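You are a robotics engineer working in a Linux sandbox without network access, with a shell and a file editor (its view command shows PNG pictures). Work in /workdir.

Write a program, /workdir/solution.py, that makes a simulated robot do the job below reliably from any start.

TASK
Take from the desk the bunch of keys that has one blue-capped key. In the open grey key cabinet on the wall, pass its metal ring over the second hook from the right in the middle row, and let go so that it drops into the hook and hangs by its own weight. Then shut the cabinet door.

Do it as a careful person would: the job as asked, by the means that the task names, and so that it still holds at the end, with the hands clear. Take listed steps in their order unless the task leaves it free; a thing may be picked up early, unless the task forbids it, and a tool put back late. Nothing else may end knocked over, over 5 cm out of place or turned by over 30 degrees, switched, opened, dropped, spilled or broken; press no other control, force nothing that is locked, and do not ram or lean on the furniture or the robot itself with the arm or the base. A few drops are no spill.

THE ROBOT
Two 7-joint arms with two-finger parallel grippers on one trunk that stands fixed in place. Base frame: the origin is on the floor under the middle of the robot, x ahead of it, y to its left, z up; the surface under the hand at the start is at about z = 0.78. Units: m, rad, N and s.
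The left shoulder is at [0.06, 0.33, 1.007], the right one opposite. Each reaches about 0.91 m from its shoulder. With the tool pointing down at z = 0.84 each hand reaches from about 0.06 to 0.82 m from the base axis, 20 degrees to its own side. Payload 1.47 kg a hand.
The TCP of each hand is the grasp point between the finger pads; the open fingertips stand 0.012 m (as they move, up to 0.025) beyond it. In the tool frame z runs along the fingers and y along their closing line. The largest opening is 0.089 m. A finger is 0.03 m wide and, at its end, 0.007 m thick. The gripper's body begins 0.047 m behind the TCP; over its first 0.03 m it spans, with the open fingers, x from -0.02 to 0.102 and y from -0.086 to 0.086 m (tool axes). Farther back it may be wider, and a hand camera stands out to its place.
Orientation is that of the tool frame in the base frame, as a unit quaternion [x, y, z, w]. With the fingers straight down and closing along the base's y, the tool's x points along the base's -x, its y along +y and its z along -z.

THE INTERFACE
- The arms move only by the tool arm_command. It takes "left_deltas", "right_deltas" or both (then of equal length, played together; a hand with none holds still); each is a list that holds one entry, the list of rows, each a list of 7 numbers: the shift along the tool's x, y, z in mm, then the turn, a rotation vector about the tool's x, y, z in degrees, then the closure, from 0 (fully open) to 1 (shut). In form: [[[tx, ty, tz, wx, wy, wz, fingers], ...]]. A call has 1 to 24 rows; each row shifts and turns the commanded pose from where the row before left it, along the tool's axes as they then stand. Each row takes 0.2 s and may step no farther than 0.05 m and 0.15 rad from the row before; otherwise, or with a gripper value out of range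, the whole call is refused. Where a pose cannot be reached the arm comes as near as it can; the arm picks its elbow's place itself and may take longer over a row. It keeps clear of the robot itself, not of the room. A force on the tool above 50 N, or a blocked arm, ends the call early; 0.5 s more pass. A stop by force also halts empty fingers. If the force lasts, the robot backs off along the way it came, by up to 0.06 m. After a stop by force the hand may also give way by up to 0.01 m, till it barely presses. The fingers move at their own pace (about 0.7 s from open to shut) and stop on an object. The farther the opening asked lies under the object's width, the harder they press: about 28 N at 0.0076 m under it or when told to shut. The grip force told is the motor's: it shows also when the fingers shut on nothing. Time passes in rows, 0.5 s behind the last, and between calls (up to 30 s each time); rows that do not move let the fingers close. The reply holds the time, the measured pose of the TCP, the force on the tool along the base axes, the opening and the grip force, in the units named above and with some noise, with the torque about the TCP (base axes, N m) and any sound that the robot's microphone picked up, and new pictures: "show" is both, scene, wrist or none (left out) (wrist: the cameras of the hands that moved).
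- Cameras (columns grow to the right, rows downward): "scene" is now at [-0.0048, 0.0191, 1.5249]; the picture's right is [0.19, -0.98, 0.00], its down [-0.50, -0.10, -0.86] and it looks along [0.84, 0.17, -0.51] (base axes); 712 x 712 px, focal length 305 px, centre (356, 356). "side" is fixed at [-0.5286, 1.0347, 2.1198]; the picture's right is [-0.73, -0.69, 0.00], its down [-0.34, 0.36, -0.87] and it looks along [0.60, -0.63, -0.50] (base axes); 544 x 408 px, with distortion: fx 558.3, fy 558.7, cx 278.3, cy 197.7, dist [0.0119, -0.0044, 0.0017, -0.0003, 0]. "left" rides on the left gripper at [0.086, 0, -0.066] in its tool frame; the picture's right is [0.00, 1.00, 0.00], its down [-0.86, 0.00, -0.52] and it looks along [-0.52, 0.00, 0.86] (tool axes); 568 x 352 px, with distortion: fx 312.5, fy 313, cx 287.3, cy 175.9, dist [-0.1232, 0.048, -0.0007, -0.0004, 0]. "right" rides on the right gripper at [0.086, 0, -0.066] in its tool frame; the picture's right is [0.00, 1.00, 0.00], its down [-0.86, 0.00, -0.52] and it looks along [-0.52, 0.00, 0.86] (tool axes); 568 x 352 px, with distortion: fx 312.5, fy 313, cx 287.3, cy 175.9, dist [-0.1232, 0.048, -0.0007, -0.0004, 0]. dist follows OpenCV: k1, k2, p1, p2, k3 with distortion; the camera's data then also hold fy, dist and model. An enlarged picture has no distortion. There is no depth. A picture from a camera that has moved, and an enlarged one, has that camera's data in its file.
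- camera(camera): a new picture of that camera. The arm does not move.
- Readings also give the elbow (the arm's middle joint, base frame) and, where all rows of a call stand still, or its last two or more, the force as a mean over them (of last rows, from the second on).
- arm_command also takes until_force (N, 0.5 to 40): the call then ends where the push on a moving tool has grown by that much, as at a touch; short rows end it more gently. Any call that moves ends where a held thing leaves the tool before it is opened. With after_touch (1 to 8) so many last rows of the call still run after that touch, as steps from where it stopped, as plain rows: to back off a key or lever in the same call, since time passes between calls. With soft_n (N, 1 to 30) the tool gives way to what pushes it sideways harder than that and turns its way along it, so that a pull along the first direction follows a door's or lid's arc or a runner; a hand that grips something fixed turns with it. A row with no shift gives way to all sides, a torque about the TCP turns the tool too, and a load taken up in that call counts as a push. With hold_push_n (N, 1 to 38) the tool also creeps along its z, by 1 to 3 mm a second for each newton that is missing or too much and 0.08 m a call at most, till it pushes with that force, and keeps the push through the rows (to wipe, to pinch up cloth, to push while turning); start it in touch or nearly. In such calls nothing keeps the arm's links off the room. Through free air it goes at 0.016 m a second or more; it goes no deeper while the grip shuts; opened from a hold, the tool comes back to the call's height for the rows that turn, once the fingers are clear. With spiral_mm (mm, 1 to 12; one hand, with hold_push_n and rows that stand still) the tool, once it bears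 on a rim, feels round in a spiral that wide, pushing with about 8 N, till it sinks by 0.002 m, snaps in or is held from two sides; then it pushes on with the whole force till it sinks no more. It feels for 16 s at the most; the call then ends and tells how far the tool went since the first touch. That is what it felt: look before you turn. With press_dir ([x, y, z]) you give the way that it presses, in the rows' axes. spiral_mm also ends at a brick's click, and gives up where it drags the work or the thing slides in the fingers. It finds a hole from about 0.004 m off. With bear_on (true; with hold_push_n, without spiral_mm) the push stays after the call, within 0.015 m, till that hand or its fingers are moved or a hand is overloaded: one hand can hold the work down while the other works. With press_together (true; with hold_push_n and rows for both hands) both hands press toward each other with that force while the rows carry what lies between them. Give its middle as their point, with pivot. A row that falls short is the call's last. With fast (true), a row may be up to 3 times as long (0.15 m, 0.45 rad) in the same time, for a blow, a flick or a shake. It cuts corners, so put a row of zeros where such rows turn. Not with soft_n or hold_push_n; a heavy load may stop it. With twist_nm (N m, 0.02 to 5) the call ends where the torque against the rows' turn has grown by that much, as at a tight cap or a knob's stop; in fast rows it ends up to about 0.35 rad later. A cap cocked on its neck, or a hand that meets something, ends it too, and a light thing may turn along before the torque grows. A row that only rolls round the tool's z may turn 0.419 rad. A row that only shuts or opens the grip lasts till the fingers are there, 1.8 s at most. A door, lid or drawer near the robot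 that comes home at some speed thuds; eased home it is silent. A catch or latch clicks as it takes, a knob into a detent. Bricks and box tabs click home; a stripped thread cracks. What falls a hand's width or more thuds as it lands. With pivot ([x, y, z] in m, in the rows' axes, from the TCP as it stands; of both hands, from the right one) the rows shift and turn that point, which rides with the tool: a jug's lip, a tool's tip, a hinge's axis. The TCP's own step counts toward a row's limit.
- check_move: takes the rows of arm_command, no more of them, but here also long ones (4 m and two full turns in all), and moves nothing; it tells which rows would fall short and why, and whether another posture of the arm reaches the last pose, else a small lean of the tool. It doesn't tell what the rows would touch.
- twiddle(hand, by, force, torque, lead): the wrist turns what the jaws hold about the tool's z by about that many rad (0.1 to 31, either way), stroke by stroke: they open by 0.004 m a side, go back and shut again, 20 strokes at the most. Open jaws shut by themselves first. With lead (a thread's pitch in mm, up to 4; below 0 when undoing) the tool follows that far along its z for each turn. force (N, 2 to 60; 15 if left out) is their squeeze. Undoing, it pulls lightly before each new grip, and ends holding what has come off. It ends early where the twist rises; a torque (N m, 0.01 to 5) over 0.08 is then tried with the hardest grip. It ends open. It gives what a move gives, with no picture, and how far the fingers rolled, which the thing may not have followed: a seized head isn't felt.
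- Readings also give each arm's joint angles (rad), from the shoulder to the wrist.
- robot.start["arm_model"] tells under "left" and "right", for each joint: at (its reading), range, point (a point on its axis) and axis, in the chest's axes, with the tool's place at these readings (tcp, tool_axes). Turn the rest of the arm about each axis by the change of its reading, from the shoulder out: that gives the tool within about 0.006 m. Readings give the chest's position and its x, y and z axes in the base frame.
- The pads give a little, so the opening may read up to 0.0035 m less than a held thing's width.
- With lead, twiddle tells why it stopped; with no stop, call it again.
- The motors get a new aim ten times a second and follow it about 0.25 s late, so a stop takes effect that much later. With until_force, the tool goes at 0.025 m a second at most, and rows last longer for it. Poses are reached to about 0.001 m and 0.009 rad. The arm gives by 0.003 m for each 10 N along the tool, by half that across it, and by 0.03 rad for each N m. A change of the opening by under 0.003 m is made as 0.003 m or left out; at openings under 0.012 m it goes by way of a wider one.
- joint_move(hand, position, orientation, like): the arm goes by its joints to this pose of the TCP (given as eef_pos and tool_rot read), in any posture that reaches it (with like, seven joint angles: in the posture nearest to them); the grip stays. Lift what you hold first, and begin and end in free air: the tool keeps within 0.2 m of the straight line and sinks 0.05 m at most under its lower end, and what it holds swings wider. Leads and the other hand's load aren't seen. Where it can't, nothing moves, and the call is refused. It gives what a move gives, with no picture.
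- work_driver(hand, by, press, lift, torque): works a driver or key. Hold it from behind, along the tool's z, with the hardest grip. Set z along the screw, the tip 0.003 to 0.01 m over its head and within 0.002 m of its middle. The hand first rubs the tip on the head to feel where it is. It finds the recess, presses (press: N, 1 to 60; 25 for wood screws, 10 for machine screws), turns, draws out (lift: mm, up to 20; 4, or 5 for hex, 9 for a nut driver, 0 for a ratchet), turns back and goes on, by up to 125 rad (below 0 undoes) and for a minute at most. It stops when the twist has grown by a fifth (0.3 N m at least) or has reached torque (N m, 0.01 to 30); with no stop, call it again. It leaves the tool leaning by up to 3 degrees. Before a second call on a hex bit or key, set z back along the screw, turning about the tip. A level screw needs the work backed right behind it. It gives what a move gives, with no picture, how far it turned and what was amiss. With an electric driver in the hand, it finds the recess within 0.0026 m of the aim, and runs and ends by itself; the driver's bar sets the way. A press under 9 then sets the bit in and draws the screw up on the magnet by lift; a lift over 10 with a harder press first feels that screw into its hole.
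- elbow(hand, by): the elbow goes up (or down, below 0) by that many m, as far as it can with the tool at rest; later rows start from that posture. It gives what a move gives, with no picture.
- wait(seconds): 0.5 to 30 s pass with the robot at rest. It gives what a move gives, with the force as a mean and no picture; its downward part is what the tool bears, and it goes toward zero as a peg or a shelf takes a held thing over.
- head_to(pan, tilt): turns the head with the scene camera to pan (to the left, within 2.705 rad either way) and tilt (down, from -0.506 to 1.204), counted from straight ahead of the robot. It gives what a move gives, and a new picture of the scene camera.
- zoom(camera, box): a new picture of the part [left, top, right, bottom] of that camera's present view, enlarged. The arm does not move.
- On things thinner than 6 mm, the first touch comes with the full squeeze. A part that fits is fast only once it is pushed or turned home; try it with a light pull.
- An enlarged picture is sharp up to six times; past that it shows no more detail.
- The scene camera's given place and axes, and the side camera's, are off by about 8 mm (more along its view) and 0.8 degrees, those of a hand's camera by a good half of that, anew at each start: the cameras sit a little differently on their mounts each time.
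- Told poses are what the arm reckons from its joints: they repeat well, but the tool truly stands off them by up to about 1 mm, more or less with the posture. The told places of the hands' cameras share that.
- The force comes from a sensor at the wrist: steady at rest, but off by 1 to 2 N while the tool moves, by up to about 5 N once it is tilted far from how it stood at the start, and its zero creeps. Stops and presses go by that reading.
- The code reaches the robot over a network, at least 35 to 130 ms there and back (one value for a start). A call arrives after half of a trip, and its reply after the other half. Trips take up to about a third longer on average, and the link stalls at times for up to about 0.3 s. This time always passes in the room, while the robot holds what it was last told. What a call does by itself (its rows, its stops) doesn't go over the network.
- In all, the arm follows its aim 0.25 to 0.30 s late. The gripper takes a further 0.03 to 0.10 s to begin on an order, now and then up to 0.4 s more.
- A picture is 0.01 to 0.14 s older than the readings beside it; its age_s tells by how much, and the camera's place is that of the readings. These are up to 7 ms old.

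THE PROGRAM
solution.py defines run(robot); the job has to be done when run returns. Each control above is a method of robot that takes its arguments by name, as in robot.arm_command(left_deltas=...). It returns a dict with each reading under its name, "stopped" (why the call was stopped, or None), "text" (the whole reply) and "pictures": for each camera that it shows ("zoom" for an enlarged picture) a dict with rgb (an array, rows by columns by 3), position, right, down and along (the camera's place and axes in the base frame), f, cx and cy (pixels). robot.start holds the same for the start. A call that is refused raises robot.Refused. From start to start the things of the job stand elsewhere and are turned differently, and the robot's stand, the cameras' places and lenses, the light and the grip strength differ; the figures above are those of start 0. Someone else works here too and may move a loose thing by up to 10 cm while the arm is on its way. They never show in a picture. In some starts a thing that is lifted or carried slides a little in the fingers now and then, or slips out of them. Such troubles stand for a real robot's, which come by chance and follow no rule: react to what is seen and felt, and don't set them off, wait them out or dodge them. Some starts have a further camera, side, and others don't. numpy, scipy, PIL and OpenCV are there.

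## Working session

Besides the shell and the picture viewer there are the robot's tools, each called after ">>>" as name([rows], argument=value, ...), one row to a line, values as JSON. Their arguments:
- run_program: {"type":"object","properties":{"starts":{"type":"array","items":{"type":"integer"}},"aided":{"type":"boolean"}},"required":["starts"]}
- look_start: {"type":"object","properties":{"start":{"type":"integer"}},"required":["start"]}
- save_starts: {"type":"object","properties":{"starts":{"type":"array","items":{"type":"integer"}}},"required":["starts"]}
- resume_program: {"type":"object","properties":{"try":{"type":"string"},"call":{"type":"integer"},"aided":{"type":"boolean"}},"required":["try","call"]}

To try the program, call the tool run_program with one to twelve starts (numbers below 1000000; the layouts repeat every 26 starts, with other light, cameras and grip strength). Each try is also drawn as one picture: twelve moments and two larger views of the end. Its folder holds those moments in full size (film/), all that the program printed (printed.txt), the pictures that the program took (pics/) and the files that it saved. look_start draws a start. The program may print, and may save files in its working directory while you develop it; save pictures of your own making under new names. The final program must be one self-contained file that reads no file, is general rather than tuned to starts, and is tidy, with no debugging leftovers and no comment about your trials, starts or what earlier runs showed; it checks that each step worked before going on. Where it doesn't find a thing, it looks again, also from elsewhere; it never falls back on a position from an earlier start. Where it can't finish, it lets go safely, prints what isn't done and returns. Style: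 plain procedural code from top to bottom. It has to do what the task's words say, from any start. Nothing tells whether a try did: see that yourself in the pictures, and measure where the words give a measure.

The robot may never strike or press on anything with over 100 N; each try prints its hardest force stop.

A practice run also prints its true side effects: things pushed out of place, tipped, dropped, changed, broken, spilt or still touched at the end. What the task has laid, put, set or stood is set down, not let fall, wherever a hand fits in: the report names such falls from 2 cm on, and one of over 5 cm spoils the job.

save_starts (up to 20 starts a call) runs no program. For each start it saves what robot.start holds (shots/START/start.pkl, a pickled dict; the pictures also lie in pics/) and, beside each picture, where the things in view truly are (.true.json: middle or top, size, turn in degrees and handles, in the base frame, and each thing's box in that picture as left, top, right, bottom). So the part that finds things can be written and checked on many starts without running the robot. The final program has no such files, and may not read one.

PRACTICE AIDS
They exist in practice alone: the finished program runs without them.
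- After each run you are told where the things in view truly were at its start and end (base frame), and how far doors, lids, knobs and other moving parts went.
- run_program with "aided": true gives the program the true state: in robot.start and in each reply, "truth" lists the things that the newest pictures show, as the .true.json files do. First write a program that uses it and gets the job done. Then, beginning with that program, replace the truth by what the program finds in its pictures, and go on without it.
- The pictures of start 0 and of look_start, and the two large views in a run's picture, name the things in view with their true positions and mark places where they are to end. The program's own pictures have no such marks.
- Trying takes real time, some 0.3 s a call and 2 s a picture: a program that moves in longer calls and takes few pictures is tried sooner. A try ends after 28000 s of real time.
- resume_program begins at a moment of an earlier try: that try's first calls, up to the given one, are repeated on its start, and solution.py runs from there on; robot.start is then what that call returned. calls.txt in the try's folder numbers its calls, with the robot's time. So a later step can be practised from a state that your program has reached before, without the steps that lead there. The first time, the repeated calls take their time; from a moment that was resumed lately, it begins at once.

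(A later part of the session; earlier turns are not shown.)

>>> run_program(starts=[130,131,133,134,135,137,138,140,141,142], aided=true)

```text
start 130: the program ran to its end; ended at 195 s after 83 calls; force stops 0; side effects: none; picture: runs/026_start130/film.png
truly, at the start (base frame, m): bunch of keys middle [0.355, -0.195, 0.783], turned -29.0 degrees; middle fourth key hook top [0.866, 0.047, 1.388], turned -90.0 degrees; key cabinet door middle [0.663, 0.28, 1.38], turned to 105.0 degrees (shut 0.0, open 105.0); alarm test key middle [0.455, 0.402, 0.806], slid to -0.0 (shut 0.0, open 0.002)
truly, at the end (base frame, m): bunch of keys middle [0.887, -0.029, 0.814], turned 158.0 degrees; middle fourth key hook top [0.866, 0.047, 1.388], turned -90.0 degrees; key cabinet door middle [0.663, 0.28, 1.38], turned to 105.0 degrees (shut 0.0, open 105.0); printer power key middle [0.665, 0.23, 0.867], slid to -0.0 (shut 0.0, open 0.002); print key middle [0.665, 0.175, 0.867], slid to -0.0 (shut 0.0, open 0.002); alarm test key middle [0.455, 0.402, 0.806], slid to -0.0 (shut 0.0, open 0.002); label printer middle [0.665, 0.2, 0.822], turned -90.0 degrees; alarm battery flap middle [0.507, 0.43, 0.805], turned to -0.0 degrees (shut 0.0, open 110.0); terminal C key middle [0.549, -0.021, 0.816], slid to -0.0 (shut 0.0, open 0.002); printer cover middle [0.735, 0.2, 0.87], turned to -0.0 degrees (shut 0.0, open 100.0); carbon monoxide alarm middle [0.475, 0.43, 0.792], turned -90.0 degrees; terminal 7 key middle [0.574, -0.021, 0.816], slid to -0.0 (shut 0.0, open 0.002); terminal 4 key middle [0.599, -0.021, 0.816], slid to -0.0 (shut 0.0, open 0.002); terminal 0 key middle [0.549, -0.05, 0.816], slid to -0.0 (shut 0.0, open 0.002); terminal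 1 key middle [0.624, -0.021, 0.816], slid to -0.0 (shut 0.0, open 0.002); terminal 8 key middle [0.574, -0.05, 0.816], slid to -0.0 (shut 0.0, open 0.002)
truly, parts that move: key cabinet door turns from 0 (shut) to 105 (open) degrees: 105 at the start, 105 to 105 on the way, 105 at the end; alarm test key slides from 0 (shut) to 2 (open) mm: -0 at the start, -0 to -0 on the way, -0 at the end; terminal C key slides from 0 (shut) to 2 (open) mm: -0 at the start, -0 to -0 on the way, -0 at the end; terminal 0 key slides from 0 (shut) to 2 (open) mm: -0 at the start, -0 to -0 on the way, -0 at the end; terminal 7 key slides from 0 (shut) to 2 (open) mm: -0 at the start, -0 to -0 on the way, -0 at the end; terminal OK key slides from 0 (shut) to 2 (open) mm: -0 at the start, -0 to -0 on the way, -0 at the end; terminal 8 key slides from 0 (shut) to 2 (open) mm: -0 at the start, -0 to -0 on the way, -0 at the end; terminal 4 key slides from 0 (shut) to 2 (open) mm: -0 at the start, -0 to -0 on the way, -0 at the end
Not done: the keys do not hang on their hook, so the cabinet door was not shut either.
cal {'left': array([ 2.8,  1.6, -4.4])} calls 83 time 194.9

start 131: the program ran to its end; ended at 159 s after 64 calls; force stops 0; side effects: none; picture: runs/026_start131/film.png
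truly, at the start (base frame, m): bunch of keys middle [0.289, -0.099, 0.783], turned -39.0 degrees; middle fourth key hook top [0.766, -0.053, 1.388], turned -90.0 degrees; key cabinet door middle [0.563, 0.18, 1.38], turned to 105.0 degrees (shut 0.0, open 105.0); right code wheel middle [0.713, 0.39, 1.308], turned to 0.0 degrees (shut 0.0, open 300.0); middle code wheel middle [0.713, 0.45, 1.308], turned to 0.0 degrees (shut 0.0, open 300.0); key safe door middle [0.723, 0.449, 1.283], turned to 0.0 degrees (shut 0.0, open 110.0); alarm test key middle [0.355, 0.302, 0.806], slid to -0.0 (shut 0.0, open 0.002); alarm battery flap middle [0.407, 0.33, 0.805], turned to -0.0 degrees (shut 0.0, open 110.0); left code wheel middle [0.713, 0.51, 1.308], turned to 0.0 degrees (shut 0.0, open 300.0); carbon monoxide alarm middle [0.375, 0.33, 0.792], turned -90.0 degrees; alkaline battery middle [0.399, 0.328, 0.791], turned -90.0 degrees; key card middle [0.34, -0.34, 0.781], turned -104.0 degrees
truly, at the end (base frame, m): bunch of keys middle [0.657, -0.111, 0.803], turned -103.0 degrees; middle fourth key hook top [0.766, -0.053, 1.388], turned -90.0 degrees; key cabinet door middle [0.563, 0.18, 1.38], turned to 105.0 degrees (shut 0.0, open 105.0); print key middle [0.565, 0.076, 0.867], slid to -0.0 (shut 0.0, open 0.002); printer power key middle [0.565, 0.131, 0.867], slid to -0.0 (shut 0.0, open 0.002); alarm test key middle [0.355, 0.302, 0.806], slid to -0.0 (shut 0.0, open 0.002); label printer middle [0.565, 0.101, 0.822], turned -90.0 degrees; terminal C key middle [0.448, -0.121, 0.816], slid to -0.0 (shut 0.0, open 0.002); printer cover middle [0.635, 0.101, 0.87], turned to -0.0 degrees (shut 0.0, open 100.0); terminal 7 key middle [0.473, -0.121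, 0.816], slid to -0.0 (shut 0.0, open 0.002); terminal 4 key middle [0.498, -0.121, 0.816], slid to -0.0 (shut 0.0, open 0.002); alarm battery flap middle [0.407, 0.33, 0.805], turned to -0.0 degrees (shut 0.0, open 110.0); terminal 0 key middle [0.448, -0.15, 0.816], slid to -0.0 (shut 0.0, open 0.002); alkaline battery middle [0.399, 0.328, 0.791], turned -90.0 degrees; carbon monoxide alarm middle [0.375, 0.33, 0.792], turned -90.0 degrees; terminal 1 key middle [0.523, -0.121, 0.816], slid to -0.0 (shut 0.0, open 0.002)
truly, parts that move: key cabinet door turns from 0 (shut) to 105 (open) degrees: 105 at the start, 105 to 105 on the way, 105 at the end; right code wheel turns from 0 (shut) to 300 (open) degrees: 0 at the start, 0 to 0 on the way, 0 at the end; middle code wheel turns from 0 (shut) to 300 (open) degrees: 0 at the start, 0 to 0 on the way, 0 at the end; key safe door turns from 0 (shut) to 110 (open) degrees: 0 at the start, 0 to 0 on the way, 0 at the end; alarm test key slides from 0 (shut) to 2 (open) mm: -0 at the start, -0 to -0 on the way, -0 at the end; alarm battery flap turns from 0 (shut) to 110 (open) degrees: -0 at the start, -0 to -0 on the way, -0 at the end; left code wheel turns from 0 (shut) to 300 (open) degrees: 0 at the start, 0 to 0 on the way, 0 at the end; terminal C key slides from 0 (shut) to 2 (open) mm: -0 at the start, -0 to -0 on the way, -0 at the end
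Not done: the keys do not hang on their hook, so the cabinet door was not shut either.
cal {'right': array([ 4.6, -3. , -7.2])} calls 63 time 158.7

start 133: the program ran to its end; ended at 135 s after 75 calls; force stops 0; side effects: none; picture: runs/026_start133/film.png
truly, at the start (base frame, m): bunch of keys middle [0.371, 0.006, 0.783], turned 103.0 degrees; middle fourth key hook top [0.816, -0.003, 1.388], turned -90.0 degrees; key cabinet door middle [0.613, 0.23, 1.38], turned to 105.0 degrees (shut 0.0, open 105.0); alarm test key middle [0.405, 0.352, 0.806], slid to -0.0 (shut 0.0, open 0.002); alarm battery flap middle [0.457, 0.38, 0.805], turned to -0.0 degrees (shut 0.0, open 110.0)
truly, at the end (base frame, m): bunch of keys middle [0.817, -0.003, 1.357], turned 129.0 degrees; middle fourth key hook top [0.816, -0.003, 1.388], turned -90.0 degrees; key cabinet door middle [0.768, 0.049, 1.38], turned to -0.0 degrees (shut 0.0, open 105.0); alarm test key middle [0.405, 0.352, 0.806], slid to -0.0 (shut 0.0, open 0.002); mug middle [0.378, -0.724, 0.896], turned -130.0 degrees; carbon monoxide alarm middle [0.425, 0.38, 0.792], turned -90.0 degrees; pen middle [0.41, 0.55, 0.785], turned -20.0 degrees; new key card middle [0.42, -0.43, 0.781], turned -82.0 degrees; alarm battery flap middle [0.457, 0.38, 0.805], turned to -0.0 degrees (shut 0.0, open 110.0); alkaline battery middle [0.449, 0.378, 0.791], turned -90.0 degrees; key card middle [0.39, -0.29, 0.781], turned -104.0 degrees; erase key middle [0.566, -0.436, 0.804], slid to -0.0 (shut 0.0, open 0.002); kettle lid middle [0.601, -0.735, 1.065], turned to -0.0 degrees (shut 0.0, open 82.0); guest registration card middle [0.42, 0.71, 0.78], turned -86.0 degrees
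truly, parts that move: key cabinet door turns from 0 (shut) to 105 (open) degrees: 105 at the start, -0 to 105 on the way, -0 at the end; alarm test key slides from 0 (shut) to 2 (open) mm: -0 at the start, -0 to -0 on the way, -0 at the end; alarm battery flap turns from 0 (shut) to 110 (open) degrees: -0 at the start, -0 to -0 on the way, -0 at the end; terminal 0 key slides from 0 (shut) to 2 (open) mm: -0 at the start, -0 to -0 on the way, -0 at the end; terminal C key slides from 0 (shut) to 2 (open) mm: -0 at the start, -0 to -0 on the way, -0 at the end; terminal OK key slides from 0 (shut) to 2 (open) mm: -0 at the start, -0 to -0 on the way, -0 at the end; terminal 8 key slides from 0 (shut) to 2 (open) mm: -0 at the start, -0 to -0 on the way, -0 at the end; terminal 7 key slides from 0 (shut) to 2 (open) mm: -0 at the start, -0 to -0 on the way, -0 at the end
Done: the keys hang on their hook and the cabinet door is shut.
cal {'right': array([-4.4,  0.3,  4.1])} calls 74 time 135.1

start 134: the program ran to its end; ended at 157 s after 86 calls; force stops 0; side effects: none; picture: runs/026_start134/film.png
truly, at the start (base frame, m): bunch of keys middle [0.254, -0.012, 0.783], turned -122.0 degrees; middle fourth key hook top [0.766, -0.003, 1.388], turned -90.0 degrees; key cabinet door middle [0.563, 0.23, 1.38], turned to 105.0 degrees (shut 0.0, open 105.0); right code wheel middle [0.713, 0.44, 1.308], turned to 0.0 degrees (shut 0.0, open 300.0); alarm test key middle [0.355, 0.352, 0.806], slid to -0.0 (shut 0.0, open 0.002); middle code wheel middle [0.713, 0.5, 1.308], turned to 0.0 degrees (shut 0.0, open 300.0); key safe door middle [0.723, 0.499, 1.283], turned to 0.0 degrees (shut 0.0, open 110.0); alarm battery flap middle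 [0.407, 0.38, 0.805], turned to -0.0 degrees (shut 0.0, open 110.0); carbon monoxide alarm middle [0.375, 0.38, 0.792], turned -90.0 degrees; alkaline battery middle [0.399, 0.378, 0.791], turned -90.0 degrees
truly, at the end (base frame, m): bunch of keys middle [0.763, -0.003, 1.358], turned 145.0 degrees; middle fourth key hook top [0.766, -0.003, 1.388], turned -90.0 degrees; key cabinet door middle [0.718, 0.049, 1.38], turned to -0.0 degrees (shut 0.0, open 105.0); alarm test key middle [0.355, 0.352, 0.806], slid to -0.0 (shut 0.0, open 0.002); mug middle [0.328, -0.724, 0.896], turned -130.0 degrees; carbon monoxide alarm middle [0.375, 0.38, 0.792], turned -90.0 degrees; new key card middle [0.37, -0.43, 0.781], turned -82.0 degrees; alarm battery flap middle [0.407, 0.38, 0.805], turned to -0.0 degrees (shut 0.0, open 110.0); pen middle [0.36, 0.55, 0.785], turned -20.0 degrees; alkaline battery middle [0.399, 0.378, 0.791], turned -90.0 degrees; key card middle [0.34, -0.29, 0.781], turned -104.0 degrees; kettle lid middle [0.551, -0.735, 1.065], turned to -0.0 degrees (shut 0.0, open 82.0); erase key middle [0.516, -0.436, 0.804], slid to -0.0 (shut 0.0, open 0.002); write key middle [0.55, -0.436, 0.804], slid to -0.0 (shut 0.0, open 0.002); guest registration card middle [0.37, 0.71, 0.78], turned -86.0 degrees; nights dial middle [0.615, -0.42, 0.857], turned to 0.0 degrees (shut 0.0, open 200.0)
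truly, parts that move: key cabinet door turns from 0 (shut) to 105 (open) degrees: 105 at the start, -0 to 105 on the way, -0 at the end; right code wheel turns from 0 (shut) to 300 (open) degrees: 0 at the start, 0 to 0 on the way, 0 at the end; alarm test key slides from 0 (shut) to 2 (open) mm: -0 at the start, -0 to -0 on the way, -0 at the end; middle code wheel turns from 0 (shut) to 300 (open) degrees: 0 at the start, 0 to 0 on the way, 0 at the end; key safe door turns from 0 (shut) to 110 (open) degrees: 0 at the start, 0 to 0 on the way, 0 at the end; alarm battery flap turns from 0 (shut) to 110 (open) degrees: -0 at the start, -0 to -0 on the way, -0 at the end; terminal 0 key slides from 0 (shut) to 2 (open) mm: -0 at the start, -0 to -0 on the way, -0 at the end; terminal C key slides from 0 (shut) to 2 (open) mm: -0 at the start, -0 to -0 on the way, -0 at the end
Done: the keys hang on their hook and the cabinet door is shut.
cal {'right': array([-2.4,  4.2,  2.1])} calls 84 time 157.0

start 135: the program ran to its end; ended at 153 s after 82 calls; force stops 0; side effects: none; picture: runs/026_start135/film.png
truly, at the start (base frame, m): bunch of keys middle [0.311, -0.211, 0.783], turned 104.0 degrees; middle fourth key hook top [0.816, 0.047, 1.388], turned -90.0 degrees; key cabinet door middle [0.613, 0.28, 1.38], turned to 105.0 degrees (shut 0.0, open 105.0); alarm test key middle [0.405, 0.402, 0.806], slid to -0.0 (shut 0.0, open 0.002)
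truly, at the end (base frame, m): bunch of keys middle [0.812, 0.047, 1.358], turned 156.0 degrees; middle fourth key hook top [0.816, 0.047, 1.388], turned -90.0 degrees; key cabinet door middle [0.768, 0.099, 1.38], turned to -0.0 degrees (shut 0.0, open 105.0); mug middle [0.378, -0.674, 0.896], turned -130.0 degrees; alarm test key middle [0.405, 0.402, 0.806], slid to -0.0 (shut 0.0, open 0.002); carbon monoxide alarm middle [0.425, 0.43, 0.792], turned -90.0 degrees; alarm battery flap middle [0.457, 0.43, 0.805], turned to -0.0 degrees (shut 0.0, open 110.0); new key card middle [0.42, -0.38, 0.781], turned -82.0 degrees; alkaline battery middle [0.449, 0.428, 0.791], turned -90.0 degrees; pen middle [0.41, 0.6, 0.785], turned -20.0 degrees; kettle lid middle [0.601, -0.685, 1.065], turned to -0.0 degrees (shut 0.0, open 82.0); key card middle [0.39, -0.24, 0.781], turned -104.0 degrees; kettle switch middle [0.503, -0.737, 0.888], turned to 0.0 degrees (shut 0.0, open 14.0); erase key middle [0.566, -0.386, 0.804], slid to -0.0 (shut 0.0, open 0.002)
truly, parts that move: key cabinet door turns from 0 (shut) to 105 (open) degrees: 105 at the start, -0 to 105 on the way, -0 at the end; alarm test key slides from 0 (shut) to 2 (open) mm: -0 at the start, -0 to -0 on the way, -0 at the end; alarm battery flap turns from 0 (shut) to 110 (open) degrees: -0 at the start, -0 to -0 on the way, -0 at the end; terminal OK key slides from 0 (shut) to 2 (open) mm: -0 at the start, -0 to -0 on the way, -0 at the end; terminal 0 key slides from 0 (shut) to 2 (open) mm: -0 at the start, -0 to -0 on the way, -0 at the end; terminal C key slides from 0 (shut) to 2 (open) mm: -0 at the start, -0 to -0 on the way, -0 at the end; terminal 9 key slides from 0 (shut) to 2 (open) mm: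 -0 at the start, -0 to -0 on the way, -0 at the end; terminal 8 key slides from 0 (shut) to 2 (open) mm: -0 at the start, -0 to -0 on the way, -0 at the end
Done: the keys hang on their hook and the cabinet door is shut.
cal {'right': array([ 3.3, -2.6, -3.8])} calls 81 time 153.3

start 137: the program ran to its end; ended at 52 s after 31 calls; force stops 0; side effects: none; picture: runs/026_start137/film.png
truly, at the start (base frame, m): bunch of keys middle [0.298, -0.085, 0.783], turned -179.0 degrees; middle fourth key hook top [0.816, -0.103, 1.388], turned -90.0 degrees; key cabinet door middle [0.613, 0.13, 1.38], turned to 105.0 degrees (shut 0.0, open 105.0); alarm test key middle [0.405, 0.252, 0.806], slid to -0.0 (shut 0.0, open 0.002); right code wheel middle [0.763, 0.34, 1.308], turned to 0.0 degrees (shut 0.0, open 300.0); alarm battery flap middle [0.457, 0.28, 0.805], turned to -0.0 degrees (shut 0.0, open 110.0); middle code wheel middle [0.763, 0.4, 1.308], turned to 0.0 degrees (shut 0.0, open 300.0)
truly, at the end (base frame, m): bunch of keys middle [0.838, -0.187, 0.815], turned -180.0 degrees; middle fourth key hook top [0.816, -0.103, 1.388], turned -90.0 degrees; key cabinet door middle [0.613, 0.13, 1.38], turned to 105.0 degrees (shut 0.0, open 105.0); pen middle [0.41, 0.45, 0.785], turned -20.0 degrees; key card middle [0.39, -0.39, 0.781], turned -104.0 degrees; new key card middle [0.42, -0.53, 0.781], turned -82.0 degrees; alarm test key middle [0.405, 0.252, 0.806], slid to -0.0 (shut 0.0, open 0.002); guest registration card middle [0.42, 0.61, 0.78], turned -86.0 degrees; carbon monoxide alarm middle [0.425, 0.28, 0.792], turned -90.0 degrees; alarm battery flap middle [0.457, 0.28, 0.805], turned to -0.0 degrees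 (shut 0.0, open 110.0); alkaline battery middle [0.449, 0.278, 0.791], turned -90.0 degrees; mug middle [0.378, -0.824, 0.896], turned -130.0 degrees; erase key middle [0.566, -0.536, 0.804], slid to -0.0 (shut 0.0, open 0.002)
truly, parts that move: key cabinet door turns from 0 (shut) to 105 (open) degrees: 105 at the start, 105 to 105 on the way, 105 at the end; alarm test key slides from 0 (shut) to 2 (open) mm: -0 at the start, -0 to -0 on the way, -0 at the end; right code wheel turns from 0 (shut) to 300 (open) degrees: 0 at the start, 0 to 0 on the way, 0 at the end; alarm battery flap turns from 0 (shut) to 110 (open) degrees: -0 at the start, -0 to -0 on the way, -0 at the end; middle code wheel turns from 0 (shut) to 300 (open) degrees: 0 at the start, 0 to 0 on the way, 0 at the end; terminal C key slides from 0 (shut) to 2 (open) mm: -0 at the start, -0 to -0 on the way, -0 at the end; terminal 0 key slides from 0 (shut) to 2 (open) mm: -0 at the start, -0 to -0 on the way, -0 at the end; terminal 7 key slides from 0 (shut) to 2 (open) mm: -0 at the start, -0 to -0 on the way, -0 at the end
Not done: the keys do not hang on their hook, so the cabinet door was not shut either.
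cal {'right': array([4.9, 1.1, 1.7])} calls 31 time 51.7

start 138: the program ran to its end; ended at 153 s after 88 calls; force stops 0; side effects: none; picture: runs/026_start138/film.png
truly, at the start (base frame, m): bunch of keys middle [0.343, 0.015, 0.783], turned 148.0 degrees; middle fourth key hook top [0.766, -0.053, 1.388], turned -90.0 degrees; key cabinet door middle [0.563, 0.18, 1.38], turned to 105.0 degrees (shut 0.0, open 105.0); right code wheel middle [0.713, 0.39, 1.308], turned to 0.0 degrees (shut 0.0, open 300.0); middle code wheel middle [0.713, 0.45, 1.308], turned to 0.0 degrees (shut 0.0, open 300.0); key safe door middle [0.723, 0.449, 1.283], turned to 0.0 degrees (shut 0.0, open 110.0); alarm test key middle [0.355, 0.302, 0.806], slid to -0.0 (shut 0.0, open 0.002); alarm battery flap middle [0.407, 0.33, 0.805], turned to -0.0 degrees (shut 0.0, open 110.0); left code wheel middle [0.713, 0.51, 1.308], turned to 0.0 degrees (shut 0.0, open 300.0); carbon monoxide alarm middle [0.375, 0.33, 0.792], turned -90.0 degrees; alkaline battery middle [0.399, 0.328, 0.791], turned -90.0 degrees; key card middle [0.34, -0.34, 0.781], turned -104.0 degrees
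truly, at the end (base frame, m): bunch of keys middle [0.765, -0.052, 1.358], turned -63.0 degrees; middle fourth key hook top [0.766, -0.053, 1.388], turned -90.0 degrees; key cabinet door middle [0.718, -0.001, 1.38], turned to -0.0 degrees (shut 0.0, open 105.0); pen middle [0.36, 0.5, 0.785], turned -20.0 degrees; new key card middle [0.37, -0.48, 0.781], turned -82.0 degrees; alarm test key middle [0.355, 0.302, 0.806], slid to -0.0 (shut 0.0, open 0.002); carbon monoxide alarm middle [0.375, 0.33, 0.792], turned -90.0 degrees; key card middle [0.34, -0.34, 0.781], turned -104.0 degrees; alarm battery flap middle [0.407, 0.33, 0.805], turned to -0.0 degrees (shut 0.0, open 110.0); alkaline battery middle [0.399, 0.328, 0.791], turned -90.0 degrees; mug middle [0.328, -0.774, 0.896], turned -130.0 degrees; guest registration card middle [0.37, 0.66, 0.78], turned -86.0 degrees; erase key middle [0.516, -0.486, 0.804], slid to -0.0 (shut 0.0, open 0.002); write key middle [0.55, -0.486, 0.804], slid to -0.0 (shut 0.0, open 0.002); kettle lid middle [0.551, -0.785, 1.065], turned to -0.0 degrees (shut 0.0, open 82.0); nights dial middle [0.615, -0.47, 0.857], turned to 0.0 degrees (shut 0.0, open 200.0)
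truly, parts that move: key cabinet door turns from 0 (shut) to 105 (open) degrees: 105 at the start, -0 to 105 on the way, -0 at the end; right code wheel turns from 0 (shut) to 300 (open) degrees: 0 at the start, 0 to 0 on the way, 0 at the end; middle code wheel turns from 0 (shut) to 300 (open) degrees: 0 at the start, 0 to 0 on the way, 0 at the end; key safe door turns from 0 (shut) to 110 (open) degrees: 0 at the start, 0 to 0 on the way, 0 at the end; alarm test key slides from 0 (shut) to 2 (open) mm: -0 at the start, -0 to -0 on the way, -0 at the end; alarm battery flap turns from 0 (shut) to 110 (open) degrees: -0 at the start, -0 to -0 on the way, -0 at the end; left code wheel turns from 0 (shut) to 300 (open) degrees: 0 at the start, 0 to 0 on the way, 0 at the end; terminal C key slides from 0 (shut) to 2 (open) mm: -0 at the start, -0 to -0 on the way, -0 at the end
Done: the keys hang on their hook and the cabinet door is shut.
cal {'right': array([-1.3, -1.5,  1.2])} calls 86 time 153.4

start 140: the program ran to its end; ended at 304 s after 147 calls; force stops 0; side effects: none; picture: runs/026_start140/film.png
truly, at the start (base frame, m): bunch of keys middle [0.369, -0.194, 0.783], turned 160.0 degrees; middle fourth key hook top [0.766, -0.153, 1.388], turned -90.0 degrees; key cabinet door middle [0.563, 0.08, 1.38], turned to 105.0 degrees (shut 0.0, open 105.0); middle code wheel middle [0.713, 0.35, 1.308], turned to 0.0 degrees (shut 0.0, open 300.0); right code wheel middle [0.713, 0.29, 1.308], turned to 0.0 degrees (shut 0.0, open 300.0); key safe door middle [0.723, 0.349, 1.283], turned to 0.0 degrees (shut 0.0, open 110.0); left code wheel middle [0.713, 0.41, 1.308], turned to 0.0 degrees (shut 0.0, open 300.0); terminal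 OK key middle [0.449, -0.279, 0.816], slid to -0.0 (shut 0.0, open 0.002); terminal 0 key middle [0.449, -0.25, 0.816], slid to -0.0 (shut 0.0, open 0.002); terminal 9 key middle [0.474, -0.279, 0.816], slid to -0.0 (shut 0.0, open 0.002); alarm battery flap middle [0.407, 0.23, 0.805], turned to -0.0 degrees (shut 0.0, open 110.0); alarm test key middle [0.355, 0.202, 0.806], slid to -0.0 (shut 0.0, open 0.002); terminal C key middle [0.449, -0.221, 0.816], slid to -0.0 (shut 0.0, open 0.002); terminal 8 key middle [0.474, -0.25, 0.816], slid to -0.0 (shut 0.0, open 0.002)
truly, at the end (base frame, m): bunch of keys middle [0.765, -0.152, 1.358], turned -91.0 degrees; middle fourth key hook top [0.766, -0.153, 1.388], turned -90.0 degrees; key cabinet door middle [0.718, -0.101, 1.38], turned to -0.0 degrees (shut 0.0, open 105.0); key card middle [0.34, -0.44, 0.781], turned -104.0 degrees; pen middle [0.36, 0.4, 0.785], turned -20.0 degrees; guest registration card middle [0.37, 0.56, 0.78], turned -86.0 degrees; new key card middle [0.37, -0.58, 0.781], turned -82.0 degrees; terminal OK key middle [0.449, -0.279, 0.816], slid to -0.0 (shut 0.0, open 0.002); terminal 9 key middle [0.474, -0.279, 0.816], slid to -0.0 (shut 0.0, open 0.002); carbon monoxide alarm middle [0.375, 0.23, 0.792], turned -90.0 degrees; terminal 0 key middle [0.449, -0.25, 0.816], slid to -0.0 (shut 0.0, open 0.002); alarm battery flap middle [0.407, 0.23, 0.805], turned to -0.0 degrees (shut 0.0, open 110.0); alarm test key middle [0.355, 0.202, 0.806], slid to -0.0 (shut 0.0, open 0.002); erase key middle [0.516, -0.586, 0.804], slid to -0.0 (shut 0.0, open 0.002); terminal 6 key middle [0.499, -0.279, 0.816], slid to -0.0 (shut 0.0, open 0.002); terminal 8 key middle [0.474, -0.25, 0.816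], slid to -0.0 (shut 0.0, open 0.002)
truly, parts that move: key cabinet door turns from 0 (shut) to 105 (open) degrees: 105 at the start, -0 to 105 on the way, -0 at the end; middle code wheel turns from 0 (shut) to 300 (open) degrees: 0 at the start, 0 to 0 on the way, 0 at the end; right code wheel turns from 0 (shut) to 300 (open) degrees: 0 at the start, 0 to 0 on the way, 0 at the end; key safe door turns from 0 (shut) to 110 (open) degrees: 0 at the start, 0 to 0 on the way, 0 at the end; left code wheel turns from 0 (shut) to 300 (open) degrees: 0 at the start, 0 to 0 on the way, 0 at the end; terminal OK key slides from 0 (shut) to 2 (open) mm: -0 at the start, -0 to -0 on the way, -0 at the end; terminal 0 key slides from 0 (shut) to 2 (open) mm: -0 at the start, -0 to -0 on the way, -0 at the end; terminal 9 key slides from 0 (shut) to 2 (open) mm: -0 at the start, -0 to -0 on the way, -0 at the end
Done: the keys hang on their hook and the cabinet door is shut.
cal {'right': array([ 0.2, -3.6,  2.6]), 'left': array([-2.4,  1.9,  6.7])} calls 147 time 303.6

start 141: the program ran to its end; ended at 153 s after 85 calls; force stops 0; side effects: none; picture: runs/026_start141/film.png
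truly, at the start (base frame, m): bunch of keys middle [0.387, -0.125, 0.783], turned 72.0 degrees; middle fourth key hook top [0.766, -0.153, 1.388], turned -90.0 degrees; key cabinet door middle [0.563, 0.08, 1.38], turned to 105.0 degrees (shut 0.0, open 105.0); middle code wheel middle [0.713, 0.35, 1.308], turned to 0.0 degrees (shut 0.0, open 300.0); right code wheel middle [0.713, 0.29, 1.308], turned to 0.0 degrees (shut 0.0, open 300.0); key safe door middle [0.723, 0.349, 1.283], turned to 0.0 degrees (shut 0.0, open 110.0); left code wheel middle [0.713, 0.41, 1.308], turned to 0.0 degrees (shut 0.0, open 300.0); terminal OK key middle [0.449, -0.279, 0.816], slid to -0.0 (shut 0.0, open 0.002); terminal 0 key middle [0.449, -0.25, 0.816], slid to -0.0 (shut 0.0, open 0.002); terminal 9 key middle [0.474, -0.279, 0.816], slid to -0.0 (shut 0.0, open 0.002); alarm battery flap middle [0.407, 0.23, 0.805], turned to -0.0 degrees (shut 0.0, open 110.0); alarm test key middle [0.355, 0.202, 0.806], slid to -0.0 (shut 0.0, open 0.002); terminal C key middle [0.449, -0.221, 0.816], slid to -0.0 (shut 0.0, open 0.002); terminal 8 key middle [0.474, -0.25, 0.816], slid to -0.0 (shut 0.0, open 0.002)
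truly, at the end (base frame, m): bunch of keys middle [0.764, -0.153, 1.358], turned 103.0 degrees; middle fourth key hook top [0.766, -0.153, 1.388], turned -90.0 degrees; key cabinet door middle [0.718, -0.101, 1.38], turned to -0.0 degrees (shut 0.0, open 105.0); key card middle [0.34, -0.44, 0.781], turned -104.0 degrees; pen middle [0.36, 0.4, 0.785], turned -20.0 degrees; guest registration card middle [0.37, 0.56, 0.78], turned -86.0 degrees; new key card middle [0.37, -0.58, 0.781], turned -82.0 degrees; terminal OK key middle [0.449, -0.279, 0.816], slid to -0.0 (shut 0.0, open 0.002); terminal 9 key middle [0.474, -0.279, 0.816], slid to -0.0 (shut 0.0, open 0.002); terminal 0 key middle [0.449, -0.25, 0.816], slid to -0.0 (shut 0.0, open 0.002); carbon monoxide alarm middle [0.375, 0.23, 0.792], turned -90.0 degrees; alarm battery flap middle [0.407, 0.23, 0.805], turned to -0.0 degrees (shut 0.0, open 110.0); alarm test key middle [0.355, 0.202, 0.806], slid to -0.0 (shut 0.0, open 0.002); erase key middle [0.516, -0.586, 0.804], slid to -0.0 (shut 0.0, open 0.002); alkaline battery middle [0.399, 0.228, 0.791], turned -90.0 degrees; terminal 8 key middle [0.474, -0.25, 0.816], slid to -0.0 (shut 0.0, open 0.002)
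truly, parts that move: key cabinet door turns from 0 (shut) to 105 (open) degrees: 105 at the start, -0 to 105 on the way, -0 at the end; middle code wheel turns from 0 (shut) to 300 (open) degrees: 0 at the start, 0 to 0 on the way, 0 at the end; right code wheel turns from 0 (shut) to 300 (open) degrees: 0 at the start, 0 to 0 on the way, 0 at the end; key safe door turns from 0 (shut) to 110 (open) degrees: 0 at the start, 0 to 0 on the way, 0 at the end; left code wheel turns from 0 (shut) to 300 (open) degrees: 0 at the start, 0 to 0 on the way, 0 at the end; terminal OK key slides from 0 (shut) to 2 (open) mm: -0 at the start, -0 to -0 on the way, -0 at the end; terminal 0 key slides from 0 (shut) to 2 (open) mm: -0 at the start, -0 to -0 on the way, -0 at the end; terminal 9 key slides from 0 (shut) to 2 (open) mm: -0 at the start, -0 to -0 on the way, -0 at the end
Done: the keys hang on their hook and the cabinet door is shut.
cal {'right': array([-8.3,  0.6,  8.3])} calls 84 time 152.8

start 142: the program ran to its end; ended at 74 s after 46 calls; force stops 0; side effects: none; picture: runs/026_start142/film.png
truly, at the start (base frame, m): bunch of keys middle [0.286, 0.033, 0.783], turned -60.0 degrees; middle fourth key hook top [0.766, -0.053, 1.388], turned -90.0 degrees; key cabinet door middle [0.563, 0.18, 1.38], turned to 105.0 degrees (shut 0.0, open 105.0); right code wheel middle [0.713, 0.39, 1.308], turned to 0.0 degrees (shut 0.0, open 300.0); middle code wheel middle [0.713, 0.45, 1.308], turned to 0.0 degrees (shut 0.0, open 300.0); key safe door middle [0.723, 0.449, 1.283], turned to 0.0 degrees (shut 0.0, open 110.0); alarm test key middle [0.355, 0.302, 0.806], slid to -0.0 (shut 0.0, open 0.002); alarm battery flap middle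 [0.407, 0.33, 0.805], turned to -0.0 degrees (shut 0.0, open 110.0); left code wheel middle [0.713, 0.51, 1.308], turned to 0.0 degrees (shut 0.0, open 300.0); carbon monoxide alarm middle [0.375, 0.33, 0.792], turned -90.0 degrees; alkaline battery middle [0.399, 0.328, 0.791], turned -90.0 degrees; key card middle [0.34, -0.34, 0.781], turned -104.0 degrees
truly, at the end (base frame, m): bunch of keys middle [0.773, -0.043, 0.783], turned -112.0 degrees; middle fourth key hook top [0.766, -0.053, 1.388], turned -90.0 degrees; key cabinet door middle [0.563, 0.18, 1.38], turned to 105.0 degrees (shut 0.0, open 105.0); pen middle [0.36, 0.5, 0.785], turned -20.0 degrees; new key card middle [0.37, -0.48, 0.781], turned -82.0 degrees; alarm test key middle [0.355, 0.302, 0.806], slid to -0.0 (shut 0.0, open 0.002); carbon monoxide alarm middle [0.375, 0.33, 0.792], turned -90.0 degrees; key card middle [0.34, -0.34, 0.781], turned -104.0 degrees; alarm battery flap middle [0.407, 0.33, 0.805], turned to -0.0 degrees (shut 0.0, open 110.0); alkaline battery middle [0.399, 0.328, 0.791], turned -90.0 degrees; mug middle [0.328, -0.774, 0.896], turned -130.0 degrees; erase key middle [0.516, -0.486, 0.804], slid to -0.0 (shut 0.0, open 0.002); guest registration card middle [0.37, 0.66, 0.78], turned -86.0 degrees; write key middle [0.55, -0.486, 0.804], slid to -0.0 (shut 0.0, open 0.002); kettle lid middle [0.551, -0.785, 1.065], turned to -0.0 degrees (shut 0.0, open 82.0); nights dial middle [0.615, -0.47, 0.857], turned to 0.0 degrees (shut 0.0, open 200.0)
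truly, parts that move: key cabinet door turns from 0 (shut) to 105 (open) degrees: 105 at the start, 105 to 105 on the way, 105 at the end; right code wheel turns from 0 (shut) to 300 (open) degrees: 0 at the start, 0 to 0 on the way, 0 at the end; middle code wheel turns from 0 (shut) to 300 (open) degrees: 0 at the start, 0 to 0 on the way, 0 at the end; key safe door turns from 0 (shut) to 110 (open) degrees: 0 at the start, 0 to 0 on the way, 0 at the end; alarm test key slides from 0 (shut) to 2 (open) mm: -0 at the start, -0 to -0 on the way, -0 at the end; alarm battery flap turns from 0 (shut) to 110 (open) degrees: -0 at the start, -0 to -0 on the way, -0 at the end; left code wheel turns from 0 (shut) to 300 (open) degrees: 0 at the start, 0 to 0 on the way, 0 at the end; terminal C key slides from 0 (shut) to 2 (open) mm: -0 at the start, -0 to -0 on the way, -0 at the end
Not done: the keys do not hang on their hook, so the cabinet door was not shut either.
cal {'right': array([-7.2,  0. ,  4.1])} calls 45 time 74.0
```

```bash
cd /workdir && cp main.py solution.py && python3 -c "import solution; print(solution.run)" && grep -nE "truth|open\(|log\.txt|FORCED" solution.py; md5sum solution.py
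```

```text
<function run at 0x7f43c39fde40>
1a092601831033d3b2e00404e4384647  solution.py
```

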